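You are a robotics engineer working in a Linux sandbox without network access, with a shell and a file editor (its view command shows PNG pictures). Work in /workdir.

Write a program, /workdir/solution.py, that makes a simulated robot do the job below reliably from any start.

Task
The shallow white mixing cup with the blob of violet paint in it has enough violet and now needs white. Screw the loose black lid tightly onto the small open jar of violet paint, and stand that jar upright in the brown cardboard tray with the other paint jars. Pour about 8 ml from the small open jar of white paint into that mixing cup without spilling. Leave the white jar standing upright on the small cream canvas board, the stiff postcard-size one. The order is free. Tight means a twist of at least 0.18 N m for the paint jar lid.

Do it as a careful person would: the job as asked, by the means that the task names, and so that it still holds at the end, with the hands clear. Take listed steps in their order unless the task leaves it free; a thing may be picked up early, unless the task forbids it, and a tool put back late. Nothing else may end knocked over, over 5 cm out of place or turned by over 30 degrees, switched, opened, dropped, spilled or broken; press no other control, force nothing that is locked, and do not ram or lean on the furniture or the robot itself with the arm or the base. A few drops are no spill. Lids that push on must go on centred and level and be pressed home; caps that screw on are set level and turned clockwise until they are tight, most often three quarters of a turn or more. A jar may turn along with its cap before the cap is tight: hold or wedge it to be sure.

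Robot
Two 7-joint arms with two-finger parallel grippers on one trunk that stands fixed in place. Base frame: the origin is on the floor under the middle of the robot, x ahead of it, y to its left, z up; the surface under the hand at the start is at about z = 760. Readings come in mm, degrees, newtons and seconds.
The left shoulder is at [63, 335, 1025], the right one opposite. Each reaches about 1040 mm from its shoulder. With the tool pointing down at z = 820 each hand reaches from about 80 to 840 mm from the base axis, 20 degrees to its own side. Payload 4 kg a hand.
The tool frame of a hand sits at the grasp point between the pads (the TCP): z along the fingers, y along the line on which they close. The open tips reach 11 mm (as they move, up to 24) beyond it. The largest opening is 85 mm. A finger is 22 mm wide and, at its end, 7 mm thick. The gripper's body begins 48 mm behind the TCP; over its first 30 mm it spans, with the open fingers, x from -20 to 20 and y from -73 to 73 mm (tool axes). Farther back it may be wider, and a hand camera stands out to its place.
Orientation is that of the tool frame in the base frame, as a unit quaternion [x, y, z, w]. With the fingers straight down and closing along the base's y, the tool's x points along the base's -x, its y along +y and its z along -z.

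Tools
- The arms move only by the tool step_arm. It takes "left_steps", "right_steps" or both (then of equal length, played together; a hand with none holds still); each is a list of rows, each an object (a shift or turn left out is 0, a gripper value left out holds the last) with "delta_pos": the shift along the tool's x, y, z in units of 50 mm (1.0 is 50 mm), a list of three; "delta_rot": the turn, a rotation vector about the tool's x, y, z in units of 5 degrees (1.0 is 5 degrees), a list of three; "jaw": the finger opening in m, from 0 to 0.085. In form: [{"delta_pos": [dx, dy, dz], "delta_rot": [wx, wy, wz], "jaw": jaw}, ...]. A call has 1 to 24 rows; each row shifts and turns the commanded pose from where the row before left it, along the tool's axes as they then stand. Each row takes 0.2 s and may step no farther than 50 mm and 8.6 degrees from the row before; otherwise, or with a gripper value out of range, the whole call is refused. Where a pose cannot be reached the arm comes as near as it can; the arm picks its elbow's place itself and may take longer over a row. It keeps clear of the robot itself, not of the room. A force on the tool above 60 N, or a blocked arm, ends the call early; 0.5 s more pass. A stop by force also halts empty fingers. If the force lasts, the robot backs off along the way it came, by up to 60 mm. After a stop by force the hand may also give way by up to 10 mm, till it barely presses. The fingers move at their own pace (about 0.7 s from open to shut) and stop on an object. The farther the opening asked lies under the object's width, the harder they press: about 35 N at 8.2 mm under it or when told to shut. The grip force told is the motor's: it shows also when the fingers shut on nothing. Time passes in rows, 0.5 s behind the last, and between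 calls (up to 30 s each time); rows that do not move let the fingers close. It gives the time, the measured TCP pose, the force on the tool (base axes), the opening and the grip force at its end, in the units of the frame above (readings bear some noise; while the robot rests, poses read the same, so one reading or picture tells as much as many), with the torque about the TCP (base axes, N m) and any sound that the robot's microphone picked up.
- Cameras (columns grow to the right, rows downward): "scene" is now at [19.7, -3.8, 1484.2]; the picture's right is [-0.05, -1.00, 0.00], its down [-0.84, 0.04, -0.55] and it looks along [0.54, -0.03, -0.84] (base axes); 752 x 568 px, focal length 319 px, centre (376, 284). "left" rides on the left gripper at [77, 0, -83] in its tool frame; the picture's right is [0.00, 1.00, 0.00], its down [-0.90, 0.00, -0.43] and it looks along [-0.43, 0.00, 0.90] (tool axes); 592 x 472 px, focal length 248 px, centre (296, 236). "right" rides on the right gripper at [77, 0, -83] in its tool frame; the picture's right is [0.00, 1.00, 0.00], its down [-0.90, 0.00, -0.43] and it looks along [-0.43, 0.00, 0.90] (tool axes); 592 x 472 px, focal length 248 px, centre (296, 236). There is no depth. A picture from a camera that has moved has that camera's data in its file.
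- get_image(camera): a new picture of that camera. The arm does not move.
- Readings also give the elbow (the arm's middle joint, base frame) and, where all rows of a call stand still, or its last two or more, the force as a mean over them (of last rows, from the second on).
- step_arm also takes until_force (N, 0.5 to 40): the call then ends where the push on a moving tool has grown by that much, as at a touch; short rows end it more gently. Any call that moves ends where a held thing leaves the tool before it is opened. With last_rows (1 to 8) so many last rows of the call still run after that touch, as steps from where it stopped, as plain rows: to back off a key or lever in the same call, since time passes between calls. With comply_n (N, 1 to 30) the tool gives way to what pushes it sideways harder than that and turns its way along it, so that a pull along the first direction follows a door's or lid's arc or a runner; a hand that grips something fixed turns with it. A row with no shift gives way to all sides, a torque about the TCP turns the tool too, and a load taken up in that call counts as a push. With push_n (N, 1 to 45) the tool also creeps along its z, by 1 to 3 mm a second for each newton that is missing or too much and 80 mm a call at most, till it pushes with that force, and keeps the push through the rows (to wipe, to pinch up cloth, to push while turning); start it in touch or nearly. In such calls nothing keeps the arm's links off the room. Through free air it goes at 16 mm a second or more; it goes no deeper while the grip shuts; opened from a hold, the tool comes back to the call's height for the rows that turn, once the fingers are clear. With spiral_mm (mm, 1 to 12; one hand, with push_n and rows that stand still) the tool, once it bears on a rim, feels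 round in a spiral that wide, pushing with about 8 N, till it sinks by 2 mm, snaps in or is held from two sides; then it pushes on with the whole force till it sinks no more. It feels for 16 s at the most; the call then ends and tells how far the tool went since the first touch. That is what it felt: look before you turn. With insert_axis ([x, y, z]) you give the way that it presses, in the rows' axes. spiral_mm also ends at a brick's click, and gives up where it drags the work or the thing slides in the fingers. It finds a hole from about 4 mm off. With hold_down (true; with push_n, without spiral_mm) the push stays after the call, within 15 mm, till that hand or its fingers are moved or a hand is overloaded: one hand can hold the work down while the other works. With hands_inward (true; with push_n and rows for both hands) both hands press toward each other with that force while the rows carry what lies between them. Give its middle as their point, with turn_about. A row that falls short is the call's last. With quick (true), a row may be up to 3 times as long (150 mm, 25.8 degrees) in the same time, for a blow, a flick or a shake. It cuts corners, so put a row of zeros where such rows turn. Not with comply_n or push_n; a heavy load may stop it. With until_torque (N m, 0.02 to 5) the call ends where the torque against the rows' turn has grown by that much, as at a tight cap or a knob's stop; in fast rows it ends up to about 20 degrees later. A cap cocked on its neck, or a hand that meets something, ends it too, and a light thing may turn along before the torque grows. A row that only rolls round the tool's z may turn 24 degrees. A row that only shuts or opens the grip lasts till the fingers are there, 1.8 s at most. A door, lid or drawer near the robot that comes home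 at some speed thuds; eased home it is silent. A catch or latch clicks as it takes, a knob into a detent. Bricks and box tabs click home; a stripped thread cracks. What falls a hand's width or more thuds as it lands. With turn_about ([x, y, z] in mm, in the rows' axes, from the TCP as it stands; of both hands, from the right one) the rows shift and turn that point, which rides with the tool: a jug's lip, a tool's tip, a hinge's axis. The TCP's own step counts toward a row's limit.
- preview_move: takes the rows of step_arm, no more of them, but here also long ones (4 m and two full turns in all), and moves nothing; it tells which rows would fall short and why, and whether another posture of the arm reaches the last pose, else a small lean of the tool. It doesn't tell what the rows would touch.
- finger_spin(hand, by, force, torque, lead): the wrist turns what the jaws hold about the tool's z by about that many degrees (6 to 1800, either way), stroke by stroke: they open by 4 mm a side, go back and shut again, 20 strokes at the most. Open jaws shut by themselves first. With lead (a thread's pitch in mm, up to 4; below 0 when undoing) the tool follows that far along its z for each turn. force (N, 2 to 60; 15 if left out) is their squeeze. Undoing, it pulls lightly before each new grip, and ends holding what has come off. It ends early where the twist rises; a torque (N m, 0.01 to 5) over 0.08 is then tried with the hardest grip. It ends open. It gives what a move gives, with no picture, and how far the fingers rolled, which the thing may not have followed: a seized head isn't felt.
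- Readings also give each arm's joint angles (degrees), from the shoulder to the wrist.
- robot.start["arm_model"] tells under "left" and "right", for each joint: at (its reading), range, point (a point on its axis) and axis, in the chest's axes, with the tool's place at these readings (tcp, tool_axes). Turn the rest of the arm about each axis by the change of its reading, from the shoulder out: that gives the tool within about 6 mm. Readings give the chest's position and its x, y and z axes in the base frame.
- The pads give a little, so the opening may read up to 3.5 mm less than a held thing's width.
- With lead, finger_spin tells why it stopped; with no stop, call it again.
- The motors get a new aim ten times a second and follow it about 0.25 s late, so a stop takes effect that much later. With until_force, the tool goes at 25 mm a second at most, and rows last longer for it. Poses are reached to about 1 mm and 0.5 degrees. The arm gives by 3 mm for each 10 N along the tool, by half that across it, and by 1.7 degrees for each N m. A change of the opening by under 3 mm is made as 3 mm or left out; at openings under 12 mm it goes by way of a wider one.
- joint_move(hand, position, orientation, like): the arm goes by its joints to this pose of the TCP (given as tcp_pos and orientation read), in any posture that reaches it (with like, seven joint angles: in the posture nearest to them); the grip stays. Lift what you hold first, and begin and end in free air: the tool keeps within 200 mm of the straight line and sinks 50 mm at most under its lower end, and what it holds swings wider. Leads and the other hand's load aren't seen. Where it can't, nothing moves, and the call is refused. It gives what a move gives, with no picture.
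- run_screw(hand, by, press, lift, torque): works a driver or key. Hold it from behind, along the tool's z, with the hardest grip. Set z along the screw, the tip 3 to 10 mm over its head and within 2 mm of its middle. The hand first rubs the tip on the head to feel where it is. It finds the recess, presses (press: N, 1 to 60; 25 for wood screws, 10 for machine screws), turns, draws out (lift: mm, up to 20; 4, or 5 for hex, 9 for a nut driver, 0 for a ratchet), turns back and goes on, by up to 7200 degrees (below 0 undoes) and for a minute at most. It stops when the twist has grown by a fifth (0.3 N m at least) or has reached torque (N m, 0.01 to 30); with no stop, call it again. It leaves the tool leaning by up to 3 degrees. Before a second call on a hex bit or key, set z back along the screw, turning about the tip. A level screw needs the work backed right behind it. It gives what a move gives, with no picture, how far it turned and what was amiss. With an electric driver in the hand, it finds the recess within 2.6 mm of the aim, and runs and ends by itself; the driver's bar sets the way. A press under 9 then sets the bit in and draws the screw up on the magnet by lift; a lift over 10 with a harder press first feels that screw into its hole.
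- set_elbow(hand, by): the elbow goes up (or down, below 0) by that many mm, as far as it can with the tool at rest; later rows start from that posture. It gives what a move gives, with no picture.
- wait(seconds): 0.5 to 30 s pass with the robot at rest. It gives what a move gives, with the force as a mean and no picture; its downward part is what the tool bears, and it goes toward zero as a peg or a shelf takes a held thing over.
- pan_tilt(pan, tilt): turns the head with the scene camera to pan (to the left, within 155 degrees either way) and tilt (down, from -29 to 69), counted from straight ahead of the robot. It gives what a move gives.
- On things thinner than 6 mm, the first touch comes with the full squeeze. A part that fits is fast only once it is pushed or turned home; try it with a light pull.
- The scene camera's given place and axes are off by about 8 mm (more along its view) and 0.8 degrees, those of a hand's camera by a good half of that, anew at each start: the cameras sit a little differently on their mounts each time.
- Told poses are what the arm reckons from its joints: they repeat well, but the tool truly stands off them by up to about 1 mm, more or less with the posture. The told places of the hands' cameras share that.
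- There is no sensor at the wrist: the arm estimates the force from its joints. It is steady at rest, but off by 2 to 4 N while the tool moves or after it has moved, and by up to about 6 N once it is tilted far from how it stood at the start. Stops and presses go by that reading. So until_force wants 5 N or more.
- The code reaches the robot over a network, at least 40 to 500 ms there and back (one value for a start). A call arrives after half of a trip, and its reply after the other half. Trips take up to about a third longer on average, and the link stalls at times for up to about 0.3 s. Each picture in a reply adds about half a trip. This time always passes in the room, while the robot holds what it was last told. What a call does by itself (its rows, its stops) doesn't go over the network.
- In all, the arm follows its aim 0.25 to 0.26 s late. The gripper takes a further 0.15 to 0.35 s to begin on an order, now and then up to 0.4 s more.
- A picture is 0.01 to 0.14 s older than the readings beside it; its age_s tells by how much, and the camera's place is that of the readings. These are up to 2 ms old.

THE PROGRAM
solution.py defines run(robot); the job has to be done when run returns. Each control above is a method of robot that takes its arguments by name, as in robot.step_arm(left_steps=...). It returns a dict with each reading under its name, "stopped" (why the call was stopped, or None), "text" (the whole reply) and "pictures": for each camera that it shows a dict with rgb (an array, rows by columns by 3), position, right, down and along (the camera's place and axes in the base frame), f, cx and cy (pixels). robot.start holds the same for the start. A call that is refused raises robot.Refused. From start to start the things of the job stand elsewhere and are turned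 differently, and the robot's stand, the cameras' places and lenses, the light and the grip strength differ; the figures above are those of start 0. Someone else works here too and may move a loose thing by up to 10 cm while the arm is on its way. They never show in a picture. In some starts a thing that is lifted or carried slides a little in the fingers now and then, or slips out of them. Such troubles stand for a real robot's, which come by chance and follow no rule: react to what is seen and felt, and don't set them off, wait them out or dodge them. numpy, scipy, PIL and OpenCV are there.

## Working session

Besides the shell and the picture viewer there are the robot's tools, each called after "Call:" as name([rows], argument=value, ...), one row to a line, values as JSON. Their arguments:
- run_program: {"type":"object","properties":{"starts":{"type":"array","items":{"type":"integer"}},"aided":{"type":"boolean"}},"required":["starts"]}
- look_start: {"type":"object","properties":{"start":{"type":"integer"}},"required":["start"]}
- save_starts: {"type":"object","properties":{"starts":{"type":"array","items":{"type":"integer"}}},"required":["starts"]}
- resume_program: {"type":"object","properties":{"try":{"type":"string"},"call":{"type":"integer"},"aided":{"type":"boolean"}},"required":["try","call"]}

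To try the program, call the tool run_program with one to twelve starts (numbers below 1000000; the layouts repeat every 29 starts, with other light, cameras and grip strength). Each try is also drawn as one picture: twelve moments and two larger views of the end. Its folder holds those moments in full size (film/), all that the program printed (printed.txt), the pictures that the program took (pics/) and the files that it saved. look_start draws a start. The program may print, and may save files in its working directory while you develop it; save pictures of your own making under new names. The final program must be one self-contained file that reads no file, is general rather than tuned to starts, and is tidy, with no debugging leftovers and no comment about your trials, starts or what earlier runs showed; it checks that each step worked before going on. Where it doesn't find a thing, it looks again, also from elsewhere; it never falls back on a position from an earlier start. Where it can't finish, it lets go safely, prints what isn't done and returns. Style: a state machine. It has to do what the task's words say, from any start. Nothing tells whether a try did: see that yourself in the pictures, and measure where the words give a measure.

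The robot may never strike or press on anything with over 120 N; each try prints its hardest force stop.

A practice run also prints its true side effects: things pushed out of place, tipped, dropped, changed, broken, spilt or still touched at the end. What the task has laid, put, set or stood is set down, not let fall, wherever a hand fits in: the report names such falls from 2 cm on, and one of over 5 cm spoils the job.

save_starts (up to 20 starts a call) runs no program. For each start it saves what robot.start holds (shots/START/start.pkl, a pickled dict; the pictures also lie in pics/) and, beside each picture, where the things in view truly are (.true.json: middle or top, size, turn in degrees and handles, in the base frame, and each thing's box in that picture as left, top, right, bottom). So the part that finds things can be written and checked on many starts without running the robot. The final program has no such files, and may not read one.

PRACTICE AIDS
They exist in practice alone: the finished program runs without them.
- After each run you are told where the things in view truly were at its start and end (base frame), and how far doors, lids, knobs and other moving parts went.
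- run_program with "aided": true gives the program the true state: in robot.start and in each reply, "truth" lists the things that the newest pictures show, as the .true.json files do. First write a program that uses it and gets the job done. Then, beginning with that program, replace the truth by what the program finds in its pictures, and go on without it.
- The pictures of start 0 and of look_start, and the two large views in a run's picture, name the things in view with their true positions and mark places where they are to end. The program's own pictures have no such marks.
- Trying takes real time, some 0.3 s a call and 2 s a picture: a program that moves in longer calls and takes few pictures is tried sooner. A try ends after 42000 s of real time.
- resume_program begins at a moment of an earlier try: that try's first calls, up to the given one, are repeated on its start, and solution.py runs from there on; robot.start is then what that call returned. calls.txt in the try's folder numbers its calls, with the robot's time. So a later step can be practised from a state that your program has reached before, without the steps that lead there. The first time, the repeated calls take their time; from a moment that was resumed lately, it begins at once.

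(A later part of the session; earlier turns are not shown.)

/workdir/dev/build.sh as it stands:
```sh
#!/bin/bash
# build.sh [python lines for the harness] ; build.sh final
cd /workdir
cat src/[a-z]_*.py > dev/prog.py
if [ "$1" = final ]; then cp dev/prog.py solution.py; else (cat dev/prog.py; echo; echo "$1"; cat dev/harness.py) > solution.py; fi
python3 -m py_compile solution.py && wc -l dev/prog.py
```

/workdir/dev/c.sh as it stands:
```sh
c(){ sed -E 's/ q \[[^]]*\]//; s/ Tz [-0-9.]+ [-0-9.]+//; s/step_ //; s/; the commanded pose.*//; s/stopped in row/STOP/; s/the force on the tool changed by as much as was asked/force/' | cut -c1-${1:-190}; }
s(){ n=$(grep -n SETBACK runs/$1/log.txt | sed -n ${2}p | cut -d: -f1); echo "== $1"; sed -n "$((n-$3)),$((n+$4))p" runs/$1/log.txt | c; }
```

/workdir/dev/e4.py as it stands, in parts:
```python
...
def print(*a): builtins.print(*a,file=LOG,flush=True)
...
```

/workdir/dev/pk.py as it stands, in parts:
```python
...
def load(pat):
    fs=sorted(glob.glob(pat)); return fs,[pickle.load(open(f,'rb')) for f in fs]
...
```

Call:
run_program(starts=[1,3,4,8,17,19,21,23,24,26,27,28], aided=true)

```text
start 1: the program ran to its end; ended at 186 s after 76 calls; force stops 0; side effects: jar white is still touched; picture: runs/013_start1/film.png
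truly, at the start (base frame, mm): violet paint jar middle [654.0, 82.0, 779.0], turned 160.0 degrees; white paint jar middle [476.0, -131.0, 779.0], turned 73.0 degrees; mixing cup middle [482.0, 20.0, 775.0], turned 18.0 degrees; postcard-size canvas board middle [311.0, 11.0, 762.0], turned 138.0 degrees; bottle cap middle [570.0, 200.0, 766.0], turned -90.0 degrees; blank drawing sheet middle [595.0, 385.0, 760.0], its own corners [[514.0, 484.0, 760.0], [529.0, 275.0, 760.0], [676.0, 285.0, 760.0], [662.0, 495.0, 760.0]], 100% lying open; paint jar lid middle [650.0, 190.0, 765.0], turned -90.0 degrees; pen drawer middle [454.0, 380.0, 656.0], slid to 0.0 (shut 0.0, open 320.0); spare mixing cup middle [610.0, -305.0, 775.0], turned -50.0 degrees; grass painting middle [611.0, -1.0, 760.0], its own corners [[537.0, 103.0, 760.0], [540.0, -108.0, 760.0], [688.0, -105.0, 760.0], [687.0, 105.0, 760.0]], 100% lying open; paint jar lid middle [768.0, 102.0, 796.0], turned -21.0 degrees; paint jar lid middle [738.0, 57.0, 796.0], turned -25.0 degrees; black paint jar middle [768.0, 102.0, 781.0], turned -21.0 degrees; green paint jar middle [738.0, 57.0, 781.0], turned -25.0 degrees
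truly, at the end (base frame, mm): violet paint jar middle [654.0, 82.0, 779.0], turned 160.0 degrees; white paint jar middle [506.0, 91.0, 833.0], turned 86.0 degrees; mixing cup middle [482.0, 20.0, 775.0], turned 18.0 degrees; postcard-size canvas board middle [311.0, 11.0, 762.0], turned 138.0 degrees; grass painting middle [611.0, -1.0, 760.0], its own corners [[537.0, 103.0, 760.0], [540.0, -108.0, 760.0], [688.0, -105.0, 760.0], [687.0, 105.0, 760.0]], 100% lying open; paint jar lid middle [738.0, 57.0, 796.0], turned -25.0 degrees; green paint jar middle [738.0, 57.0, 781.0], turned -25.0 degrees; paint jar lid middle [768.0, 102.0, 796.0], turned -21.0 degrees; black paint jar middle [768.0, 102.0, 781.0], turned -21.0 degrees; wide flat paintbrush middle [410.0, -476.0, 764.0], turned -90.0 degrees; paint jar lid middle [780.0, 30.0, 796.0], turned -47.0 degrees; red paint jar middle [780.0, 30.0, 781.0], turned -47.0 degrees; paint jar lid middle [810.0, 75.0, 796.0], turned -55.0 degrees; blank drawing sheet middle [595.0, 385.0, 760.0], its own corners [[514.0, 484.0, 760.0], [529.0, 275.0, 760.0], [676.0, 285.0, 760.0], [662.0, 495.0, 760.0]], 100% lying open; pink paint jar middle [810.0, 75.0, 781.0], turned -55.0 degrees; paint tray middle [816.0, 39.0, 769.0], turned -33.0 degrees
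truly, parts that move: pen drawer slides from 0 (shut) to 320 (open) mm: 0 at the start, 0 to 0 on the way, 0 at the end; spare paint drawer slides from 0 (shut) to 320 (open) mm: 0 at the start, 0 to 0 on the way, 0 at the end
Not done: standing the white jar on the board.

start 3: the program ran to its end; ended at 213 s after 80 calls; force stops 0; side effects: jar white is still touched; picture: runs/013_start3/film.png
truly, at the start (base frame, mm): violet paint jar middle [545.0, -82.0, 779.0], turned -94.0 degrees; paint tray top [848.0, 46.0, 761.0], turned -76.0 degrees; white paint jar middle [252.0, 295.0, 779.0], turned -12.0 degrees; mixing cup middle [286.0, -118.0, 775.0], turned -105.0 degrees; postcard-size canvas board middle [389.0, 85.0, 762.0], turned -110.0 degrees; spare mixing cup middle [610.0, -255.0, 775.0], turned -50.0 degrees; bottle cap middle [570.0, 250.0, 766.0], turned -90.0 degrees; grass painting middle [611.0, 49.0, 760.0], its own corners [[537.0, 153.0, 760.0], [540.0, -58.0, 760.0], [688.0, -55.0, 760.0], [687.0, 155.0, 760.0]], 100% lying open; round paintbrush middle [622.0, -350.0, 771.0], turned 0.0 degrees; wide flat paintbrush middle [410.0, -426.0, 764.0], turned -90.0 degrees; paint jar lid middle [650.0, 240.0, 765.0], turned -90.0 degrees; fine liner brush middle [620.0, -390.0, 770.0], turned 0.0 degrees; water jar middle [770.0, -205.0, 804.0], turned -90.0 degrees; brush rest middle [675.0, -370.0, 770.0], turned -90.0 degrees; blank drawing sheet middle [595.0, 435.0, 760.0], its own corners [[514.0, 534.0, 760.0], [529.0, 325.0, 760.0], [676.0, 335.0, 760.0], [662.0, 545.0, 760.0]], 100% lying open; spare paint drawer middle [453.0, -330.0, 656.0], slid to 0.0 (shut 0.0, open 320.0)
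truly, at the end (base frame, mm): white paint jar middle [354.0, -91.0, 833.0], turned -53.0 degrees; mixing cup middle [286.0, -118.0, 775.0], turned -105.0 degrees; postcard-size canvas board middle [389.0, 85.0, 762.0], turned -110.0 degrees; wide flat paintbrush middle [410.0, -426.0, 764.0], turned -90.0 degrees; grass painting middle [611.0, 49.0, 760.0], its own corners [[537.0, 153.0, 760.0], [540.0, -58.0, 760.0], [688.0, -55.0, 760.0], [687.0, 155.0, 760.0]], 100% lying open; spare mixing cup middle [610.0, -255.0, 775.0], turned -50.0 degrees; spare paint drawer middle [453.0, -330.0, 656.0], slid to 0.0 (shut 0.0, open 320.0); sponge middle [580.0, -510.0, 776.0]; fine liner brush middle [620.0, -390.0, 770.0], turned 0.0 degrees; round paintbrush middle [622.0, -350.0, 771.0], turned 0.0 degrees; bottle cap middle [570.0, 250.0, 766.0], turned -90.0 degrees; brush rest middle [675.0, -370.0, 770.0], turned -90.0 degrees; water jar middle [770.0, -205.0, 804.0], turned -90.0 degrees; paint jar lid middle [650.0, 240.0, 765.0], turned -90.0 degrees
truly, parts that move: spare paint drawer slides from 0 (shut) to 320 (open) mm: 0 at the start, 0 to 0 on the way, 0 at the end; pen drawer slides from 0 (shut) to 320 (open) mm: 0 at the start, 0 to 0 on the way, 0 at the end
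Not done: standing the white jar on the board.

start 4: the program ran to its end; ended at 178 s after 77 calls; force stops 0; side effects: jar white is still touched; picture: runs/013_start4/film.png
truly, at the start (base frame, mm): violet paint jar middle [594.0, -3.0, 779.0], turned -78.0 degrees; paint tray top [923.0, 22.0, 761.0], turned 8.0 degrees; white paint jar middle [270.0, 160.0, 779.0], turned -116.0 degrees; mixing cup middle [373.0, 39.0, 775.0], turned -13.0 degrees; postcard-size canvas board middle [352.0, -97.0, 762.0], turned 89.0 degrees; grass painting middle [611.0, -51.0, 760.0], its own corners [[537.0, 53.0, 760.0], [540.0, -158.0, 760.0], [688.0, -155.0, 760.0], [687.0, 55.0, 760.0]], 100% lying open; spare mixing cup middle [610.0, -355.0, 775.0], turned -50.0 degrees; bottle cap middle [570.0, 150.0, 766.0], turned -90.0 degrees; water jar middle [770.0, -305.0, 804.0], turned -90.0 degrees; round paintbrush middle [622.0, -450.0, 771.0], turned 0.0 degrees; paint jar lid middle [650.0, 140.0, 765.0], turned -90.0 degrees; water bottle cap middle [900.0, -220.0, 867.0], turned -90.0 degrees; blank drawing sheet middle [595.0, 335.0, 760.0], its own corners [[514.0, 434.0, 760.0], [529.0, 225.0, 760.0], [676.0, 235.0, 760.0], [662.0, 445.0, 760.0]], 100% lying open; fine liner brush middle [620.0, -490.0, 770.0], turned 0.0 degrees; brush rest middle [675.0, -470.0, 770.0], turned -90.0 degrees; paint jar lid middle [852.0, -15.0, 796.0], turned 16.0 degrees
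truly, at the end (base frame, mm): violet paint jar middle [594.0, -3.0, 779.0], turned -78.0 degrees; paint tray top [923.0, 22.0, 761.0], turned 8.0 degrees; white paint jar middle [408.0, 102.0, 834.0], turned -105.0 degrees; mixing cup middle [373.0, 39.0, 775.0], turned -13.0 degrees; postcard-size canvas board middle [352.0, -97.0, 762.0], turned 89.0 degrees; bottle cap middle [570.0, 150.0, 766.0], turned -90.0 degrees; paint jar lid middle [650.0, 140.0, 765.0], turned -90.0 degrees; grass painting middle [611.0, -51.0, 760.0], its own corners [[537.0, 53.0, 760.0], [540.0, -158.0, 760.0], [688.0, -155.0, 760.0], [687.0, 55.0, 760.0]], 100% lying open; wide flat paintbrush middle [410.0, -526.0, 764.0], turned -90.0 degrees; pen drawer middle [454.0, 330.0, 656.0], slid to 0.0 (shut 0.0, open 320.0); blank drawing sheet middle [595.0, 335.0, 760.0], its own corners [[514.0, 434.0, 760.0], [529.0, 225.0, 760.0], [676.0, 235.0, 760.0], [662.0, 445.0, 760.0]], 100% lying open; sponge middle [580.0, -610.0, 776.0]; fine liner brush middle [620.0, -490.0, 770.0], turned 0.0 degrees; round paintbrush middle [622.0, -450.0, 771.0], turned 0.0 degrees; spare mixing cup middle [610.0, -355.0, 775.0], turned -50.0 degrees; spare paint drawer middle [453.0, -430.0, 656.0], slid to 0.0 (shut 0.0, open 320.0)
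truly, parts that move: spare paint drawer slides from 0 (shut) to 320 (open) mm: 0 at the start, 0 to 0 on the way, 0 at the end; pen drawer slides from 0 (shut) to 320 (open) mm: 0 at the start, 0 to 0 on the way, 0 at the end
Not done: standing the white jar on the board.

start 8: the program ran to its end; ended at 200 s after 79 calls; force stops 0; side effects: jar white is still touched; picture: runs/013_start8/film.png
truly, at the start (base frame, mm): violet paint jar middle [612.0, -227.0, 779.0], turned -90.0 degrees; paint tray top [713.0, -79.0, 761.0], turned 90.0 degrees; white paint jar middle [409.0, 173.0, 779.0], turned -42.0 degrees; mixing cup middle [435.0, 28.0, 775.0], turned -96.0 degrees; postcard-size canvas board middle [356.0, -327.0, 762.0], turned -102.0 degrees; bottle cap middle [520.0, 150.0, 766.0], turned -90.0 degrees; paint jar lid middle [600.0, 140.0, 765.0], turned -90.0 degrees; grass painting middle [561.0, -50.0, 760.0], its own corners [[487.0, 53.0, 760.0], [490.0, -158.0, 760.0], [638.0, -154.0, 760.0], [637.0, 55.0, 760.0]], 100% lying open; blank drawing sheet middle [545.0, 335.0, 760.0], its own corners [[464.0, 435.0, 760.0], [479.0, 225.0, 760.0], [626.0, 235.0, 760.0], [611.0, 445.0, 760.0]], 100% lying open; spare mixing cup middle [560.0, -355.0, 775.0], turned -50.0 degrees; paint jar lid middle [686.0, -154.0, 796.0], turned 102.0 degrees; paint jar lid middle [740.0, -4.0, 796.0], turned 85.0 degrees; paint jar lid middle [686.0, -104.0, 796.0], turned 68.0 degrees; black paint jar middle [686.0, -154.0, 781.0], turned 102.0 degrees; blue paint jar middle [740.0, -4.0, 781.0], turned 85.0 degrees; paint jar lid middle [740.0, -54.0, 796.0], turned 110.0 degrees
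truly, at the end (base frame, mm): violet paint jar middle [612.0, -227.0, 779.0], turned -90.0 degrees; paint tray top [713.0, -79.0, 761.0], turned 90.0 degrees; white paint jar middle [460.0, 97.0, 819.0], turned -60.0 degrees; mixing cup middle [435.0, 29.0, 775.0], turned -97.0 degrees; postcard-size canvas board middle [356.0, -327.0, 762.0], turned -102.0 degrees; bottle cap middle [520.0, 150.0, 766.0], turned -90.0 degrees; paint jar lid middle [600.0, 140.0, 765.0], turned -90.0 degrees; grass painting middle [561.0, -50.0, 760.0], its own corners [[487.0, 53.0, 760.0], [490.0, -158.0, 760.0], [638.0, -154.0, 760.0], [637.0, 55.0, 760.0]], 100% lying open; blank drawing sheet middle [545.0, 335.0, 760.0], its own corners [[464.0, 435.0, 760.0], [479.0, 225.0, 760.0], [626.0, 235.0, 760.0], [611.0, 445.0, 760.0]], 100% lying open; wide flat paintbrush middle [360.0, -526.0, 764.0], turned -90.0 degrees; paint jar lid middle [740.0, -4.0, 796.0], turned 85.0 degrees; blue paint jar middle [740.0, -4.0, 781.0], turned 85.0 degrees; paint jar lid middle [686.0, -104.0, 796.0], turned 68.0 degrees; pink paint jar middle [686.0, -104.0, 781.0], turned 68.0 degrees; sponge middle [530.0, -610.0, 776.0]; paint tray middle [713.0, -79.0, 769.0], turned 90.0 degrees
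Not done: standing the white jar on the board.

start 17: the program ran to its end; ended at 196 s after 79 calls; force stops 0; side effects: jar white is still touched; picture: runs/013_start17/film.png
truly, at the start (base frame, mm): violet paint jar middle [485.0, -132.0, 779.0], turned 163.0 degrees; paint tray top [845.0, 30.0, 761.0], turned -144.0 degrees; white paint jar middle [331.0, 271.0, 779.0], turned 43.0 degrees; mixing cup middle [426.0, 46.0, 775.0], turned -176.0 degrees; postcard-size canvas board middle [340.0, -151.0, 762.0], turned -3.0 degrees; bottle cap middle [520.0, 250.0, 766.0], turned -90.0 degrees; spare mixing cup middle [560.0, -255.0, 775.0], turned -50.0 degrees; paint jar lid middle [600.0, 240.0, 765.0], turned -90.0 degrees; grass painting middle [561.0, 50.0, 760.0], its own corners [[487.0, 153.0, 760.0], [490.0, -58.0, 760.0], [638.0, -54.0, 760.0], [637.0, 155.0, 760.0]], 100% lying open; round paintbrush middle [572.0, -350.0, 771.0], turned 0.0 degrees; water jar middle [720.0, -205.0, 804.0], turned -90.0 degrees; fine liner brush middle [571.0, -390.0, 770.0], turned 0.0 degrees; blank drawing sheet middle [545.0, 435.0, 760.0], its own corners [[464.0, 535.0, 760.0], [479.0, 325.0, 760.0], [626.0, 335.0, 760.0], [611.0, 545.0, 760.0]], 100% lying open; brush rest middle [625.0, -370.0, 770.0], turned -90.0 degrees; wide flat paintbrush middle [360.0, -426.0, 764.0], turned -90.0 degrees
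truly, at the end (base frame, mm): violet paint jar middle [485.0, -132.0, 779.0], turned 163.0 degrees; white paint jar middle [451.0, 114.0, 834.0], turned 43.0 degrees; mixing cup middle [426.0, 46.0, 775.0], turned -176.0 degrees; postcard-size canvas board middle [340.0, -151.0, 762.0], turned -3.0 degrees; grass painting middle [561.0, 50.0, 760.0], its own corners [[487.0, 153.0, 760.0], [490.0, -58.0, 760.0], [638.0, -54.0, 760.0], [637.0, 155.0, 760.0]], 100% lying open; bottle cap middle [520.0, 250.0, 766.0], turned -90.0 degrees; wide flat paintbrush middle [360.0, -426.0, 764.0], turned -90.0 degrees; sponge middle [530.0, -510.0, 776.0]; blank drawing sheet middle [545.0, 435.0, 760.0], its own corners [[464.0, 535.0, 760.0], [479.0, 325.0, 760.0], [626.0, 335.0, 760.0], [611.0, 545.0, 760.0]], 100% lying open; paint jar lid middle [768.0, 8.0, 796.0], turned -149.0 degrees; fine liner brush middle [571.0, -390.0, 770.0], turned 0.0 degrees; blue paint jar middle [768.0, 8.0, 781.0], turned -149.0 degrees; round paintbrush middle [572.0, -350.0, 771.0], turned 0.0 degrees; small bottle cap middle [778.0, 271.0, 769.0], turned -10.0 degrees; paint jar lid middle [809.0, 37.0, 796.0], turned -124.0 degrees; yellow paint jar middle [809.0, 37.0, 781.0], turned -124.0 degrees
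truly, parts that move: desk fan vanes turns from 0 (shut) to 180 (open) degrees: 0 at the start, 0 to 0 on the way, 0 at the end
Not done: standing the white jar on the board.

start 19: the program ran to its end; ended at 192 s after 78 calls; force stops 0; side effects: jar white is still touched; picture: runs/013_start19/film.png
truly, at the start (base frame, mm): violet paint jar middle [559.0, -83.0, 779.0], turned 51.0 degrees; paint tray top [791.0, -14.0, 761.0], turned -73.0 degrees; white paint jar middle [288.0, 176.0, 779.0], turned -36.0 degrees; mixing cup middle [416.0, -116.0, 775.0], turned 163.0 degrees; postcard-size canvas board middle [268.0, -152.0, 762.0], turned -110.0 degrees; bottle cap middle [520.0, 200.0, 766.0], turned -90.0 degrees; paint jar lid middle [600.0, 190.0, 765.0], turned -90.0 degrees; blank drawing sheet middle [545.0, 385.0, 760.0], its own corners [[464.0, 484.0, 760.0], [479.0, 275.0, 760.0], [626.0, 285.0, 760.0], [612.0, 495.0, 760.0]], 100% lying open; spare mixing cup middle [560.0, -305.0, 775.0], turned -50.0 degrees; grass painting middle [561.0, -1.0, 760.0], its own corners [[487.0, 103.0, 760.0], [490.0, -108.0, 760.0], [638.0, -105.0, 760.0], [637.0, 105.0, 760.0]], 100% lying open; paint jar lid middle [743.0, 50.0, 796.0], turned -65.0 degrees; small bottle cap middle [778.0, 221.0, 769.0], turned -10.0 degrees; wide bottle cap middle [778.0, 268.0, 768.0], turned -50.0 degrees; round paintbrush middle [572.0, -400.0, 771.0], turned 0.0 degrees; green paint jar middle [743.0, 50.0, 781.0], turned -65.0 degrees; bottle cap middle [778.0, 315.0, 768.0], turned -90.0 degrees
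truly, at the end (base frame, mm): violet paint jar middle [559.0, -83.0, 779.0], turned 51.0 degrees; white paint jar middle [471.0, -70.0, 833.0], turned -56.0 degrees; mixing cup middle [416.0, -116.0, 775.0], turned 163.0 degrees; postcard-size canvas board middle [268.0, -152.0, 762.0], turned -110.0 degrees; grass painting middle [561.0, -1.0, 760.0], its own corners [[487.0, 103.0, 760.0], [490.0, -108.0, 760.0], [638.0, -105.0, 760.0], [637.0, 105.0, 760.0]], 100% lying open; spare mixing cup middle [560.0, -305.0, 775.0], turned -50.0 degrees; wide flat paintbrush middle [360.0, -476.0, 764.0], turned -90.0 degrees; bottle cap middle [520.0, 200.0, 766.0], turned -90.0 degrees; paint jar lid middle [600.0, 190.0, 765.0], turned -90.0 degrees; paint jar lid middle [772.0, -46.0, 796.0], turned -53.0 degrees; yellow paint jar middle [772.0, -46.0, 781.0], turned -53.0 degrees; sponge middle [530.0, -560.0, 776.0]; water jar middle [720.0, -255.0, 804.0], turned -90.0 degrees; paint jar lid middle [787.0, -94.0, 796.0], turned -78.0 degrees; blue paint jar middle [787.0, -94.0, 781.0], turned -78.0 degrees; paint tray middle [791.0, -14.0, 769.0], turned -73.0 degrees
truly, parts that move: desk fan vanes turns from 0 (shut) to 180 (open) degrees: 0 at the start, 0 to 0 on the way, 0 at the end
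Not done: standing the white jar on the board.

start 21: the program ran to its end; ended at 178 s after 76 calls; force stops 0; side effects: jar white is still touched; picture: runs/013_start21/film.png
truly, at the start (base frame, mm): violet paint jar middle [478.0, -183.0, 779.0], turned -2.0 degrees; white paint jar middle [426.0, 104.0, 779.0], turned 162.0 degrees; mixing cup middle [299.0, 31.0, 775.0], turned 121.0 degrees; postcard-size canvas board middle [314.0, -327.0, 762.0], turned -77.0 degrees; spare mixing cup middle [560.0, -355.0, 775.0], turned -50.0 degrees; bottle cap middle [520.0, 150.0, 766.0], turned -90.0 degrees; water jar middle [720.0, -305.0, 804.0], turned -90.0 degrees; grass painting middle [561.0, -50.0, 760.0], its own corners [[487.0, 53.0, 760.0], [490.0, -158.0, 760.0], [638.0, -154.0, 760.0], [637.0, 55.0, 760.0]], 100% lying open; round paintbrush middle [572.0, -450.0, 771.0], turned 0.0 degrees; paint jar lid middle [600.0, 140.0, 765.0], turned -90.0 degrees; fine liner brush middle [571.0, -490.0, 770.0], turned 0.0 degrees; brush rest middle [625.0, -470.0, 770.0], turned -90.0 degrees; blank drawing sheet middle [545.0, 335.0, 760.0], its own corners [[464.0, 435.0, 760.0], [479.0, 225.0, 760.0], [626.0, 235.0, 760.0], [611.0, 445.0, 760.0]], 100% lying open; water bottle cap middle [850.0, -220.0, 867.0], turned -90.0 degrees; paint jar lid middle [764.0, -54.0, 796.0], turned 46.0 degrees; paint jar lid middle [730.0, -11.0, 796.0], turned 50.0 degrees
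truly, at the end (base frame, mm): violet paint jar middle [478.0, -183.0, 779.0], turned -2.0 degrees; white paint jar middle [348.0, 86.0, 833.0], turned 125.0 degrees; mixing cup middle [299.0, 31.0, 775.0], turned 121.0 degrees; postcard-size canvas board middle [314.0, -327.0, 762.0], turned -77.0 degrees; bottle cap middle [520.0, 150.0, 766.0], turned -90.0 degrees; paint jar lid middle [600.0, 140.0, 765.0], turned -90.0 degrees; grass painting middle [561.0, -50.0, 760.0], its own corners [[487.0, 53.0, 760.0], [490.0, -158.0, 760.0], [638.0, -154.0, 760.0], [637.0, 55.0, 760.0]], 100% lying open; wide flat paintbrush middle [360.0, -526.0, 764.0], turned -90.0 degrees; sponge middle [530.0, -610.0, 776.0]; blank drawing sheet middle [545.0, 335.0, 760.0], its own corners [[464.0, 435.0, 760.0], [479.0, 225.0, 760.0], [626.0, 235.0, 760.0], [611.0, 445.0, 760.0]], 100% lying open; fine liner brush middle [571.0, -490.0, 770.0], turned 0.0 degrees; round paintbrush middle [572.0, -450.0, 771.0], turned 0.0 degrees; spare mixing cup middle [560.0, -355.0, 775.0], turned -50.0 degrees; brush rest middle [625.0, -470.0, 770.0], turned -90.0 degrees; paint jar lid middle [730.0, -11.0, 796.0], turned 50.0 degrees; black paint jar middle [730.0, -11.0, 781.0], turned 50.0 degrees
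truly, parts that move: desk fan vanes turns from 0 (shut) to 180 (open) degrees: 0 at the start, 0 to 0 on the way, 0 at the end
Not done: standing the white jar on the board.

start 23: the program ran to its end; ended at 179 s after 78 calls; force stops 0; side effects: jar white is still touched; picture: runs/013_start23/film.png
truly, at the start (base frame, mm): violet paint jar middle [725.0, -63.0, 779.0], turned -94.0 degrees; paint tray top [850.0, 64.0, 761.0], turned -89.0 degrees; white paint jar middle [394.0, -20.0, 779.0], turned 57.0 degrees; mixing cup middle [366.0, 111.0, 775.0], turned 108.0 degrees; postcard-size canvas board middle [350.0, -288.0, 762.0], turned -170.0 degrees; bottle cap middle [570.0, 200.0, 766.0], turned -90.0 degrees; paint jar lid middle [650.0, 190.0, 765.0], turned -90.0 degrees; blank drawing sheet middle [595.0, 385.0, 760.0], its own corners [[514.0, 484.0, 760.0], [529.0, 275.0, 760.0], [676.0, 285.0, 760.0], [662.0, 495.0, 760.0]], 100% lying open; grass painting middle [611.0, -1.0, 760.0], its own corners [[537.0, 103.0, 760.0], [540.0, -108.0, 760.0], [688.0, -105.0, 760.0], [687.0, 105.0, 760.0]], 100% lying open; paint jar lid middle [821.0, 138.0, 796.0], turned -81.0 degrees; pen drawer middle [454.0, 380.0, 656.0], slid to 0.0 (shut 0.0, open 320.0); wide bottle cap middle [828.0, 268.0, 768.0], turned -50.0 degrees; small bottle cap middle [828.0, 221.0, 769.0], turned -10.0 degrees; bottle cap middle [828.0, 315.0, 768.0], turned -90.0 degrees; spare mixing cup middle [610.0, -305.0, 775.0], turned -50.0 degrees; green paint jar middle [821.0, 138.0, 781.0], turned -81.0 degrees
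truly, at the end (base frame, mm): violet paint jar middle [725.0, -63.0, 779.0], turned -94.0 degrees; paint tray top [850.0, 64.0, 761.0], turned -89.0 degrees; white paint jar middle [403.0, 173.0, 833.0], turned 69.0 degrees; mixing cup middle [366.0, 111.0, 775.0], turned 108.0 degrees; postcard-size canvas board middle [350.0, -288.0, 762.0], turned -170.0 degrees; bottle cap middle [570.0, 200.0, 766.0], turned -90.0 degrees; paint jar lid middle [650.0, 190.0, 765.0], turned -90.0 degrees; wide flat paintbrush middle [410.0, -476.0, 764.0], turned -90.0 degrees; pen drawer middle [454.0, 380.0, 656.0], slid to 0.0 (shut 0.0, open 320.0); grass painting middle [611.0, -1.0, 760.0], its own corners [[537.0, 103.0, 760.0], [540.0, -108.0, 760.0], [688.0, -105.0, 760.0], [687.0, 105.0, 760.0]], 100% lying open; blank drawing sheet middle [595.0, 385.0, 760.0], its own corners [[514.0, 484.0, 760.0], [529.0, 275.0, 760.0], [676.0, 285.0, 760.0], [662.0, 495.0, 760.0]], 100% lying open; sponge middle [580.0, -560.0, 776.0]; fine liner brush middle [620.0, -440.0, 770.0], turned 0.0 degrees; round paintbrush middle [622.0, -400.0, 771.0], turned 0.0 degrees; spare mixing cup middle [610.0, -305.0, 775.0], turned -50.0 degrees; spare paint drawer middle [453.0, -380.0, 656.0], slid to 0.0 (shut 0.0, open 320.0)
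truly, parts that move: pen drawer slides from 0 (shut) to 320 (open) mm: 0 at the start, 0 to 0 on the way, 0 at the end; spare paint drawer slides from 0 (shut) to 320 (open) mm: 0 at the start, 0 to 0 on the way, 0 at the end
Not done: standing the white jar on the board.

start 24: the program ran to its end; ended at 181 s after 76 calls; force stops 0; side effects: jar white is still touched; picture: runs/013_start24/film.png
truly, at the start (base frame, mm): violet paint jar middle [522.0, -82.0, 779.0], turned -93.0 degrees; white paint jar middle [265.0, 83.0, 779.0], turned 47.0 degrees; mixing cup middle [405.0, 24.0, 775.0], turned -90.0 degrees; postcard-size canvas board middle [361.0, -125.0, 762.0], turned 95.0 degrees; bottle cap middle [570.0, 200.0, 766.0], turned -90.0 degrees; paint jar lid middle [650.0, 190.0, 765.0], turned -90.0 degrees; blank drawing sheet middle [595.0, 385.0, 760.0], its own corners [[514.0, 484.0, 760.0], [529.0, 275.0, 760.0], [676.0, 285.0, 760.0], [662.0, 495.0, 760.0]], 100% lying open; grass painting middle [611.0, -1.0, 760.0], its own corners [[537.0, 103.0, 760.0], [540.0, -108.0, 760.0], [688.0, -105.0, 760.0], [687.0, 105.0, 760.0]], 100% lying open; spare mixing cup middle [610.0, -305.0, 775.0], turned -50.0 degrees; pen drawer middle [454.0, 380.0, 656.0], slid to 0.0 (shut 0.0, open 320.0); small bottle cap middle [828.0, 221.0, 769.0], turned -10.0 degrees; wide bottle cap middle [828.0, 268.0, 768.0], turned -50.0 degrees; bottle cap middle [828.0, 315.0, 768.0], turned -90.0 degrees; round paintbrush middle [622.0, -400.0, 771.0], turned 0.0 degrees; cap tub middle [850.0, 270.0, 775.0], turned -90.0 degrees; wide flat paintbrush middle [410.0, -476.0, 764.0], turned -90.0 degrees
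truly, at the end (base frame, mm): violet paint jar middle [522.0, -82.0, 779.0], turned -93.0 degrees; paint tray top [874.0, 13.0, 761.0], turned -122.0 degrees; white paint jar middle [452.0, -33.0, 834.0], turned 57.0 degrees; mixing cup middle [405.0, 24.0, 775.0], turned -90.0 degrees; postcard-size canvas board middle [361.0, -125.0, 762.0], turned 95.0 degrees; grass painting middle [611.0, -1.0, 760.0], its own corners [[537.0, 103.0, 760.0], [540.0, -108.0, 760.0], [688.0, -105.0, 760.0], [687.0, 105.0, 760.0]], 100% lying open; bottle cap middle [570.0, 200.0, 766.0], turned -90.0 degrees; paint jar lid middle [650.0, 190.0, 765.0], turned -90.0 degrees; spare mixing cup middle [610.0, -305.0, 775.0], turned -50.0 degrees; paint jar lid middle [811.0, -36.0, 796.0], turned -127.0 degrees; blue paint jar middle [811.0, -36.0, 781.0], turned -127.0 degrees; blank drawing sheet middle [595.0, 385.0, 760.0], its own corners [[514.0, 484.0, 760.0], [529.0, 275.0, 760.0], [676.0, 285.0, 760.0], [662.0, 495.0, 760.0]], 100% lying open; water jar middle [770.0, -255.0, 804.0], turned -90.0 degrees; paint jar lid middle [838.0, 6.0, 796.0], turned -102.0 degrees; spare paint drawer middle [453.0, -380.0, 656.0], slid to 0.0 (shut 0.0, open 320.0); yellow paint jar middle [838.0, 6.0, 781.0], turned -102.0 degrees
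truly, parts that move: pen drawer slides from 0 (shut) to 320 (open) mm: 0 at the start, 0 to 0 on the way, 0 at the end; spare paint drawer slides from 0 (shut) to 320 (open) mm: 0 at the start, 0 to 0 on the way, 0 at the end
Not done: standing the white jar on the board.

start 26: the program ran to its end; ended at 195 s after 76 calls; force stops 0; side effects: jar white is still touched; picture: runs/013_start26/film.png
truly, at the start (base frame, mm): violet paint jar middle [682.0, 157.0, 779.0], turned 35.0 degrees; paint tray top [842.0, 79.0, 761.0], turned -76.0 degrees; white paint jar middle [453.0, 71.0, 779.0], turned -48.0 degrees; mixing cup middle [386.0, 248.0, 775.0], turned -174.0 degrees; postcard-size canvas board middle [232.0, -215.0, 762.0], turned 82.0 degrees; blank drawing sheet middle [545.0, 435.0, 760.0], its own corners [[464.0, 534.0, 760.0], [479.0, 325.0, 760.0], [626.0, 335.0, 760.0], [612.0, 545.0, 760.0]], 100% lying open; bottle cap middle [520.0, 250.0, 766.0], turned -90.0 degrees; paint jar lid middle [600.0, 240.0, 765.0], turned -90.0 degrees; desk fan vanes middle [793.0, 587.0, 1025.0], turned to 0.0 degrees (shut 0.0, open 180.0); spare mixing cup middle [560.0, -255.0, 775.0], turned -50.0 degrees; bottle cap middle [778.0, 365.0, 768.0], turned -90.0 degrees; grass painting middle [561.0, 49.0, 760.0], its own corners [[487.0, 153.0, 760.0], [490.0, -58.0, 760.0], [638.0, -55.0, 760.0], [637.0, 155.0, 760.0]], 100% lying open; wide bottle cap middle [778.0, 318.0, 768.0], turned -50.0 degrees; small bottle cap middle [778.0, 271.0, 769.0], turned -10.0 degrees; desk fan speed dial middle [779.0, 562.0, 807.0], turned to 0.0 degrees (shut 0.0, open 120.0); cap tub middle [800.0, 320.0, 775.0], turned -90.0 degrees
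truly, at the end (base frame, mm): violet paint jar middle [682.0, 157.0, 779.0], turned 35.0 degrees; paint tray top [842.0, 79.0, 761.0], turned -76.0 degrees; white paint jar middle [400.0, 319.0, 833.0], turned -37.0 degrees; mixing cup middle [386.0, 248.0, 775.0], turned -174.0 degrees; postcard-size canvas board middle [232.0, -215.0, 762.0], turned 82.0 degrees; bottle cap middle [520.0, 250.0, 766.0], turned -90.0 degrees; blank drawing sheet middle [545.0, 435.0, 760.0], its own corners [[464.0, 534.0, 760.0], [479.0, 325.0, 760.0], [626.0, 335.0, 760.0], [612.0, 545.0, 760.0]], 100% lying open; paint jar lid middle [600.0, 240.0, 765.0], turned -90.0 degrees; wide flat paintbrush middle [360.0, -426.0, 764.0], turned -90.0 degrees; sponge middle [530.0, -510.0, 776.0]; grass painting middle [561.0, 49.0, 760.0], its own corners [[487.0, 153.0, 760.0], [490.0, -58.0, 760.0], [638.0, -55.0, 760.0], [637.0, 155.0, 760.0]], 100% lying open; fine liner brush middle [570.0, -390.0, 770.0], turned 0.0 degrees; round paintbrush middle [572.0, -350.0, 771.0], turned 0.0 degrees; brush rest middle [625.0, -370.0, 770.0], turned -90.0 degrees; wide bottle cap middle [778.0, 318.0, 768.0], turned -50.0 degrees; bottle cap middle [778.0, 365.0, 768.0], turned -90.0 degrees
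truly, parts that move: desk fan vanes turns from 0 (shut) to 180 (open) degrees: 0 at the start, 0 to 0 on the way, 0 at the end; desk fan speed dial turns from 0 (shut) to 120 (open) degrees: 0 at the start, 0 to 0 on the way, 0 at the end
Not done: standing the white jar on the board.

start 27: the program ran to its end; ended at 197 s after 77 calls; force stops 0; side effects: jar white is still touched; picture: runs/013_start27/film.png
truly, at the start (base frame, mm): violet paint jar middle [685.0, -53.0, 779.0], turned 178.0 degrees; paint tray top [804.0, 95.0, 761.0], turned 167.0 degrees; white paint jar middle [533.0, 244.0, 779.0], turned 80.0 degrees; mixing cup middle [318.0, -63.0, 775.0], turned 7.0 degrees; postcard-size canvas board middle [351.0, -224.0, 762.0], turned -52.0 degrees; bottle cap middle [520.0, 200.0, 766.0], turned -90.0 degrees; blank drawing sheet middle [545.0, 385.0, 760.0], its own corners [[464.0, 484.0, 760.0], [479.0, 275.0, 760.0], [626.0, 285.0, 760.0], [612.0, 495.0, 760.0]], 100% lying open; paint jar lid middle [600.0, 190.0, 765.0], turned -90.0 degrees; paint jar lid middle [737.0, 138.0, 796.0], turned 162.0 degrees; blue paint jar middle [737.0, 138.0, 781.0], turned 162.0 degrees; grass painting middle [561.0, -1.0, 760.0], its own corners [[487.0, 103.0, 760.0], [490.0, -108.0, 760.0], [638.0, -105.0, 760.0], [637.0, 105.0, 760.0]], 100% lying open; spare mixing cup middle [560.0, -305.0, 775.0], turned -50.0 degrees; wide bottle cap middle [778.0, 268.0, 768.0], turned -50.0 degrees; bottle cap middle [778.0, 315.0, 768.0], turned -90.0 degrees; small bottle cap middle [778.0, 221.0, 769.0], turned -10.0 degrees; desk fan vanes middle [793.0, 537.0, 1025.0], turned to 0.0 degrees (shut 0.0, open 180.0)
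truly, at the end (base frame, mm): violet paint jar middle [685.0, -53.0, 779.0], turned 178.0 degrees; paint tray top [804.0, 95.0, 761.0], turned 167.0 degrees; white paint jar middle [366.0, -9.0, 835.0], turned 38.0 degrees; mixing cup middle [318.0, -63.0, 775.0], turned 7.0 degrees; postcard-size canvas board middle [351.0, -224.0, 762.0], turned -52.0 degrees; grass painting middle [561.0, -1.0, 760.0], its own corners [[487.0, 103.0, 760.0], [490.0, -108.0, 760.0], [638.0, -105.0, 760.0], [637.0, 105.0, 760.0]], 100% lying open; bottle cap middle [520.0, 200.0, 766.0], turned -90.0 degrees; wide flat paintbrush middle [360.0, -476.0, 764.0], turned -90.0 degrees; sponge middle [530.0, -560.0, 776.0]; fine liner brush middle [570.0, -440.0, 770.0], turned 0.0 degrees; round paintbrush middle [572.0, -400.0, 771.0], turned 0.0 degrees; spare mixing cup middle [560.0, -305.0, 775.0], turned -50.0 degrees; brush rest middle [625.0, -420.0, 770.0], turned -90.0 degrees; paint jar lid middle [737.0, 138.0, 796.0], turned 162.0 degrees; blue paint jar middle [737.0, 138.0, 781.0], turned 162.0 degrees; blank drawing sheet middle [545.0, 385.0, 760.0], its own corners [[464.0, 484.0, 760.0], [479.0, 275.0, 760.0], [626.0, 285.0, 760.0], [612.0, 495.0, 760.0]], 100% lying open
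truly, parts that move: desk fan vanes turns from 0 (shut) to 180 (open) degrees: 0 at the start, 0 to 0 on the way, 0 at the end
Not done: standing the white jar on the board.

start 28: the program ran to its end; ended at 176 s after 78 calls; force stops 0; side effects: jar white is still touched; picture: runs/013_start28/film.png
truly, at the start (base frame, mm): violet paint jar middle [554.0, -61.0, 779.0], turned 43.0 degrees; paint tray top [831.0, 34.0, 761.0], turned 113.0 degrees; white paint jar middle [508.0, 282.0, 779.0], turned 96.0 degrees; mixing cup middle [336.0, 128.0, 775.0], turned 128.0 degrees; postcard-size canvas board middle [308.0, -294.0, 762.0], turned -89.0 degrees; bottle cap middle [570.0, 250.0, 766.0], turned -90.0 degrees; paint jar lid middle [650.0, 240.0, 765.0], turned -90.0 degrees; blank drawing sheet middle [595.0, 435.0, 760.0], its own corners [[514.0, 535.0, 760.0], [529.0, 325.0, 760.0], [676.0, 335.0, 760.0], [661.0, 545.0, 760.0]], 100% lying open; grass painting middle [611.0, 50.0, 760.0], its own corners [[537.0, 153.0, 760.0], [540.0, -58.0, 760.0], [688.0, -54.0, 760.0], [687.0, 155.0, 760.0]], 100% lying open; spare mixing cup middle [610.0, -255.0, 775.0], turned -50.0 degrees; round paintbrush middle [622.0, -350.0, 771.0], turned 0.0 degrees; pen drawer middle [454.0, 430.0, 656.0], slid to 0.0 (shut 0.0, open 320.0); water jar middle [770.0, -205.0, 804.0], turned -90.0 degrees; small bottle cap middle [828.0, 271.0, 769.0], turned -10.0 degrees; paint jar lid middle [827.0, 114.0, 796.0], turned 108.0 degrees; wide flat paintbrush middle [410.0, -426.0, 764.0], turned -90.0 degrees
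truly, at the end (base frame, mm): violet paint jar middle [554.0, -61.0, 779.0], turned 43.0 degrees; paint tray top [831.0, 34.0, 761.0], turned 113.0 degrees; white paint jar middle [373.0, 193.0, 833.0], turned 73.0 degrees; mixing cup middle [336.0, 128.0, 775.0], turned 128.0 degrees; postcard-size canvas board middle [308.0, -294.0, 762.0], turned -89.0 degrees; bottle cap middle [570.0, 250.0, 766.0], turned -90.0 degrees; wide flat paintbrush middle [410.0, -426.0, 764.0], turned -90.0 degrees; paint jar lid middle [650.0, 240.0, 765.0], turned -90.0 degrees; grass painting middle [611.0, 50.0, 760.0], its own corners [[537.0, 153.0, 760.0], [540.0, -58.0, 760.0], [688.0, -54.0, 760.0], [687.0, 155.0, 760.0]], 100% lying open; pen drawer middle [454.0, 430.0, 656.0], slid to 0.0 (shut 0.0, open 320.0); sponge middle [580.0, -510.0, 776.0]; blank drawing sheet middle [595.0, 435.0, 760.0], its own corners [[514.0, 535.0, 760.0], [529.0, 325.0, 760.0], [676.0, 335.0, 760.0], [661.0, 545.0, 760.0]], 100% lying open; fine liner brush middle [621.0, -390.0, 770.0], turned 0.0 degrees; round paintbrush middle [622.0, -350.0, 771.0], turned 0.0 degrees; brush rest middle [675.0, -370.0, 770.0], turned -90.0 degrees; spare paint drawer middle [454.0, -330.0, 656.0], slid to 0.0 (shut 0.0, open 320.0)
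truly, parts that move: pen drawer slides from 0 (shut) to 320 (open) mm: 0 at the start, 0 to 0 on the way, 0 at the end; spare paint drawer slides from 0 (shut) to 320 (open) mm: 0 at the start, 0 to 0 on the way, 0 at the end
Not done: standing the white jar on the board.
```

```bash
cd /workdir && . dev/c.sh; sed -n '/STATE pour/,$p' runs/013_start8/log.txt | grep HELD | c 200 | cut -c1-200 | awk 'NR%2==0'; dev/build.sh "_TABLE=True
$(cat dev/exp_pour.py)"; for s in 1 3 4 17 19 21 23 24 26 27 28; do python3 -c "
import pickle;d=pickle.load(open('runs/013_start$s/survey1.pkl','rb'));print($s,2+int(abs(d['start']['left_tcp_pos'][0])*10)%4,end='; ')"; done
```

```text
   . 108.2 l 2  [436.9, 167.7, 15.1, 269.9, 62.2] w 31.2 14.7 F [1.5, 1.6, 0.9] HELD white [-0.3, -1.9, -15.1] 0
   . 112.0 l 4  [461.3, 95.9, 54.6, 250.2, 62.0] w 31.2 20.9 F [2.7, 1.6, -2.3] HELD white [0.4, -1.3, -15.6] 1
   . 118.4 l 6  [447.1, 60.8, 56.0, 250.2, 1.9] w 31.2 21.8 F [1.4, 0.4, -1.2] HELD white [-0.9, -1.0, -14.6] 60
   . 124.2 l 4  [447.1, 60.7, 56.2, 250.2, 1.9] w 31.2 20.2 F [2.2, 0.2, -1.6] HELD white [-0.8, -1.1, -14.8] 60
   . 128.1 l 5  [444.5, 56.3, 51.5, 249.8, 22.1] w 31.2 20.8 F [1.3, 2.7, -2.0] HELD white [-0.9, -1.0, -15.2] 40
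   . 134.4 l 16  [445.9, 61.2, 59.8, 250.2, -24.1] w 31.2 20.8 F [-0.8, 0.2, 0.3] HELD white [-0.9, -0.4, -14.3] 86
   . 138.1 wait l 0 {'seconds': 1.0} [447.8, 60.3, 55.6, 250.1, 2.0] w 31.2 21.1 F [0.1, 2.6, -1.7] HELD white [-1.6, -0.9, -14.9] 60
   . 142.4 l 5  [447.5, 60.1, 55.7, 249.9, 2.0] w 31.2 20.9 F [0.8, 0.5, -1.8] HELD white [-1.6, -0.7, -15.2] 60
   . 148.8 l 7  [447.0, 60.9, 55.4, 250.4, 2.2] w 31.2 20.4 F [0.6, 1.3, -1.8] HELD white [-1.4, -1.0, -14.3] 60
   . 152.6 l 4  [444.6, 55.1, 51.8, 249.9, 22.2] w 31.2 20.9 F [2.3, 2.4, -1.7] HELD white [-1.5, -1.1, -14.7] 40
   . 159.4 l 19  [445.3, 56.7, 66.6, 250.1, -40.0] w 31.2 21.4 F [0.3, -1.7, -2.4] HELD white [-1.2, 0.1, -15.3] 102
   . 163.8 wait l 0 {'seconds': 1.0} [446.7, 60.3, 56.2, 250.0, 2.0] w 31.2 20.4 F [2.2, -0.6, -1.3] HELD white [-1.0, -0.8, -15.2] 60
   . 168.0 l 4  [446.9, 61.6, 56.5, 250.1, 2.0] w 31.2 20.8 F [1.4, 1.3, -1.7] HELD white [-1.5, -0.8, -14.6] 60
   . 175.8 l 10  [446.8, 61.1, 56.4, 249.8, 1.9] w 30.9 21.0 F [1.2, 0.6, -1.3] HELD white [-1.8, -1.0, -15.0] 60
   . 179.8 l 5  [444.6, 56.3, 51.9, 250.0, 22.1] w 30.9 20.2 F [2.8, 1.1, -2.4] HELD white [-1.3, -1.1, -14.7] 40
   . 193.5 wait l 0 {'seconds': 10.0} [447.0, 60.6, 54.9, 250.1, 1.8] w 30.9 21.1 F [3.1, 0.9, -3.0] HELD white [-2.0, -1.0, -14.2] 60
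   . 199.9 l 5  [460.5, 95.7, 55.5, 249.9, 62.0] w 30.9 21.4 F [3.0, 2.2, -2.5] HELD white [-1.0, -0.9, -15.5] 1
1579 dev/prog.py
1 5; 3 5; 4 3; 17 5; 19 4; 21 5; 23 5; 24 5; 26 5; 27 3; 28 2; 
```

```bash
cd /workdir && M=$(python3 -c "
import pickle
m={}
for s,n in {1:3,3:4,4:3,17:4,19:5,21:2,23:3,24:4,26:1,28:5}.items():
    d=pickle.load(open(f'runs/013_start{s}/survey1.pkl','rb'));m[round(d['start']['left_tcp_pos'][0])]=n
assert len(m)==10
print(m)") && sed -i "s/stages=_STAGES\[:2+.*/stages=_STAGES[:_M[round(body.robot.start['left_tcp_pos'][0])]]/" dev/exp_pour.py && dev/build.sh "_TABLE=True; _M=$M
$(cat dev/exp_pour.py)"
```

```text
1579 dev/prog.py
```

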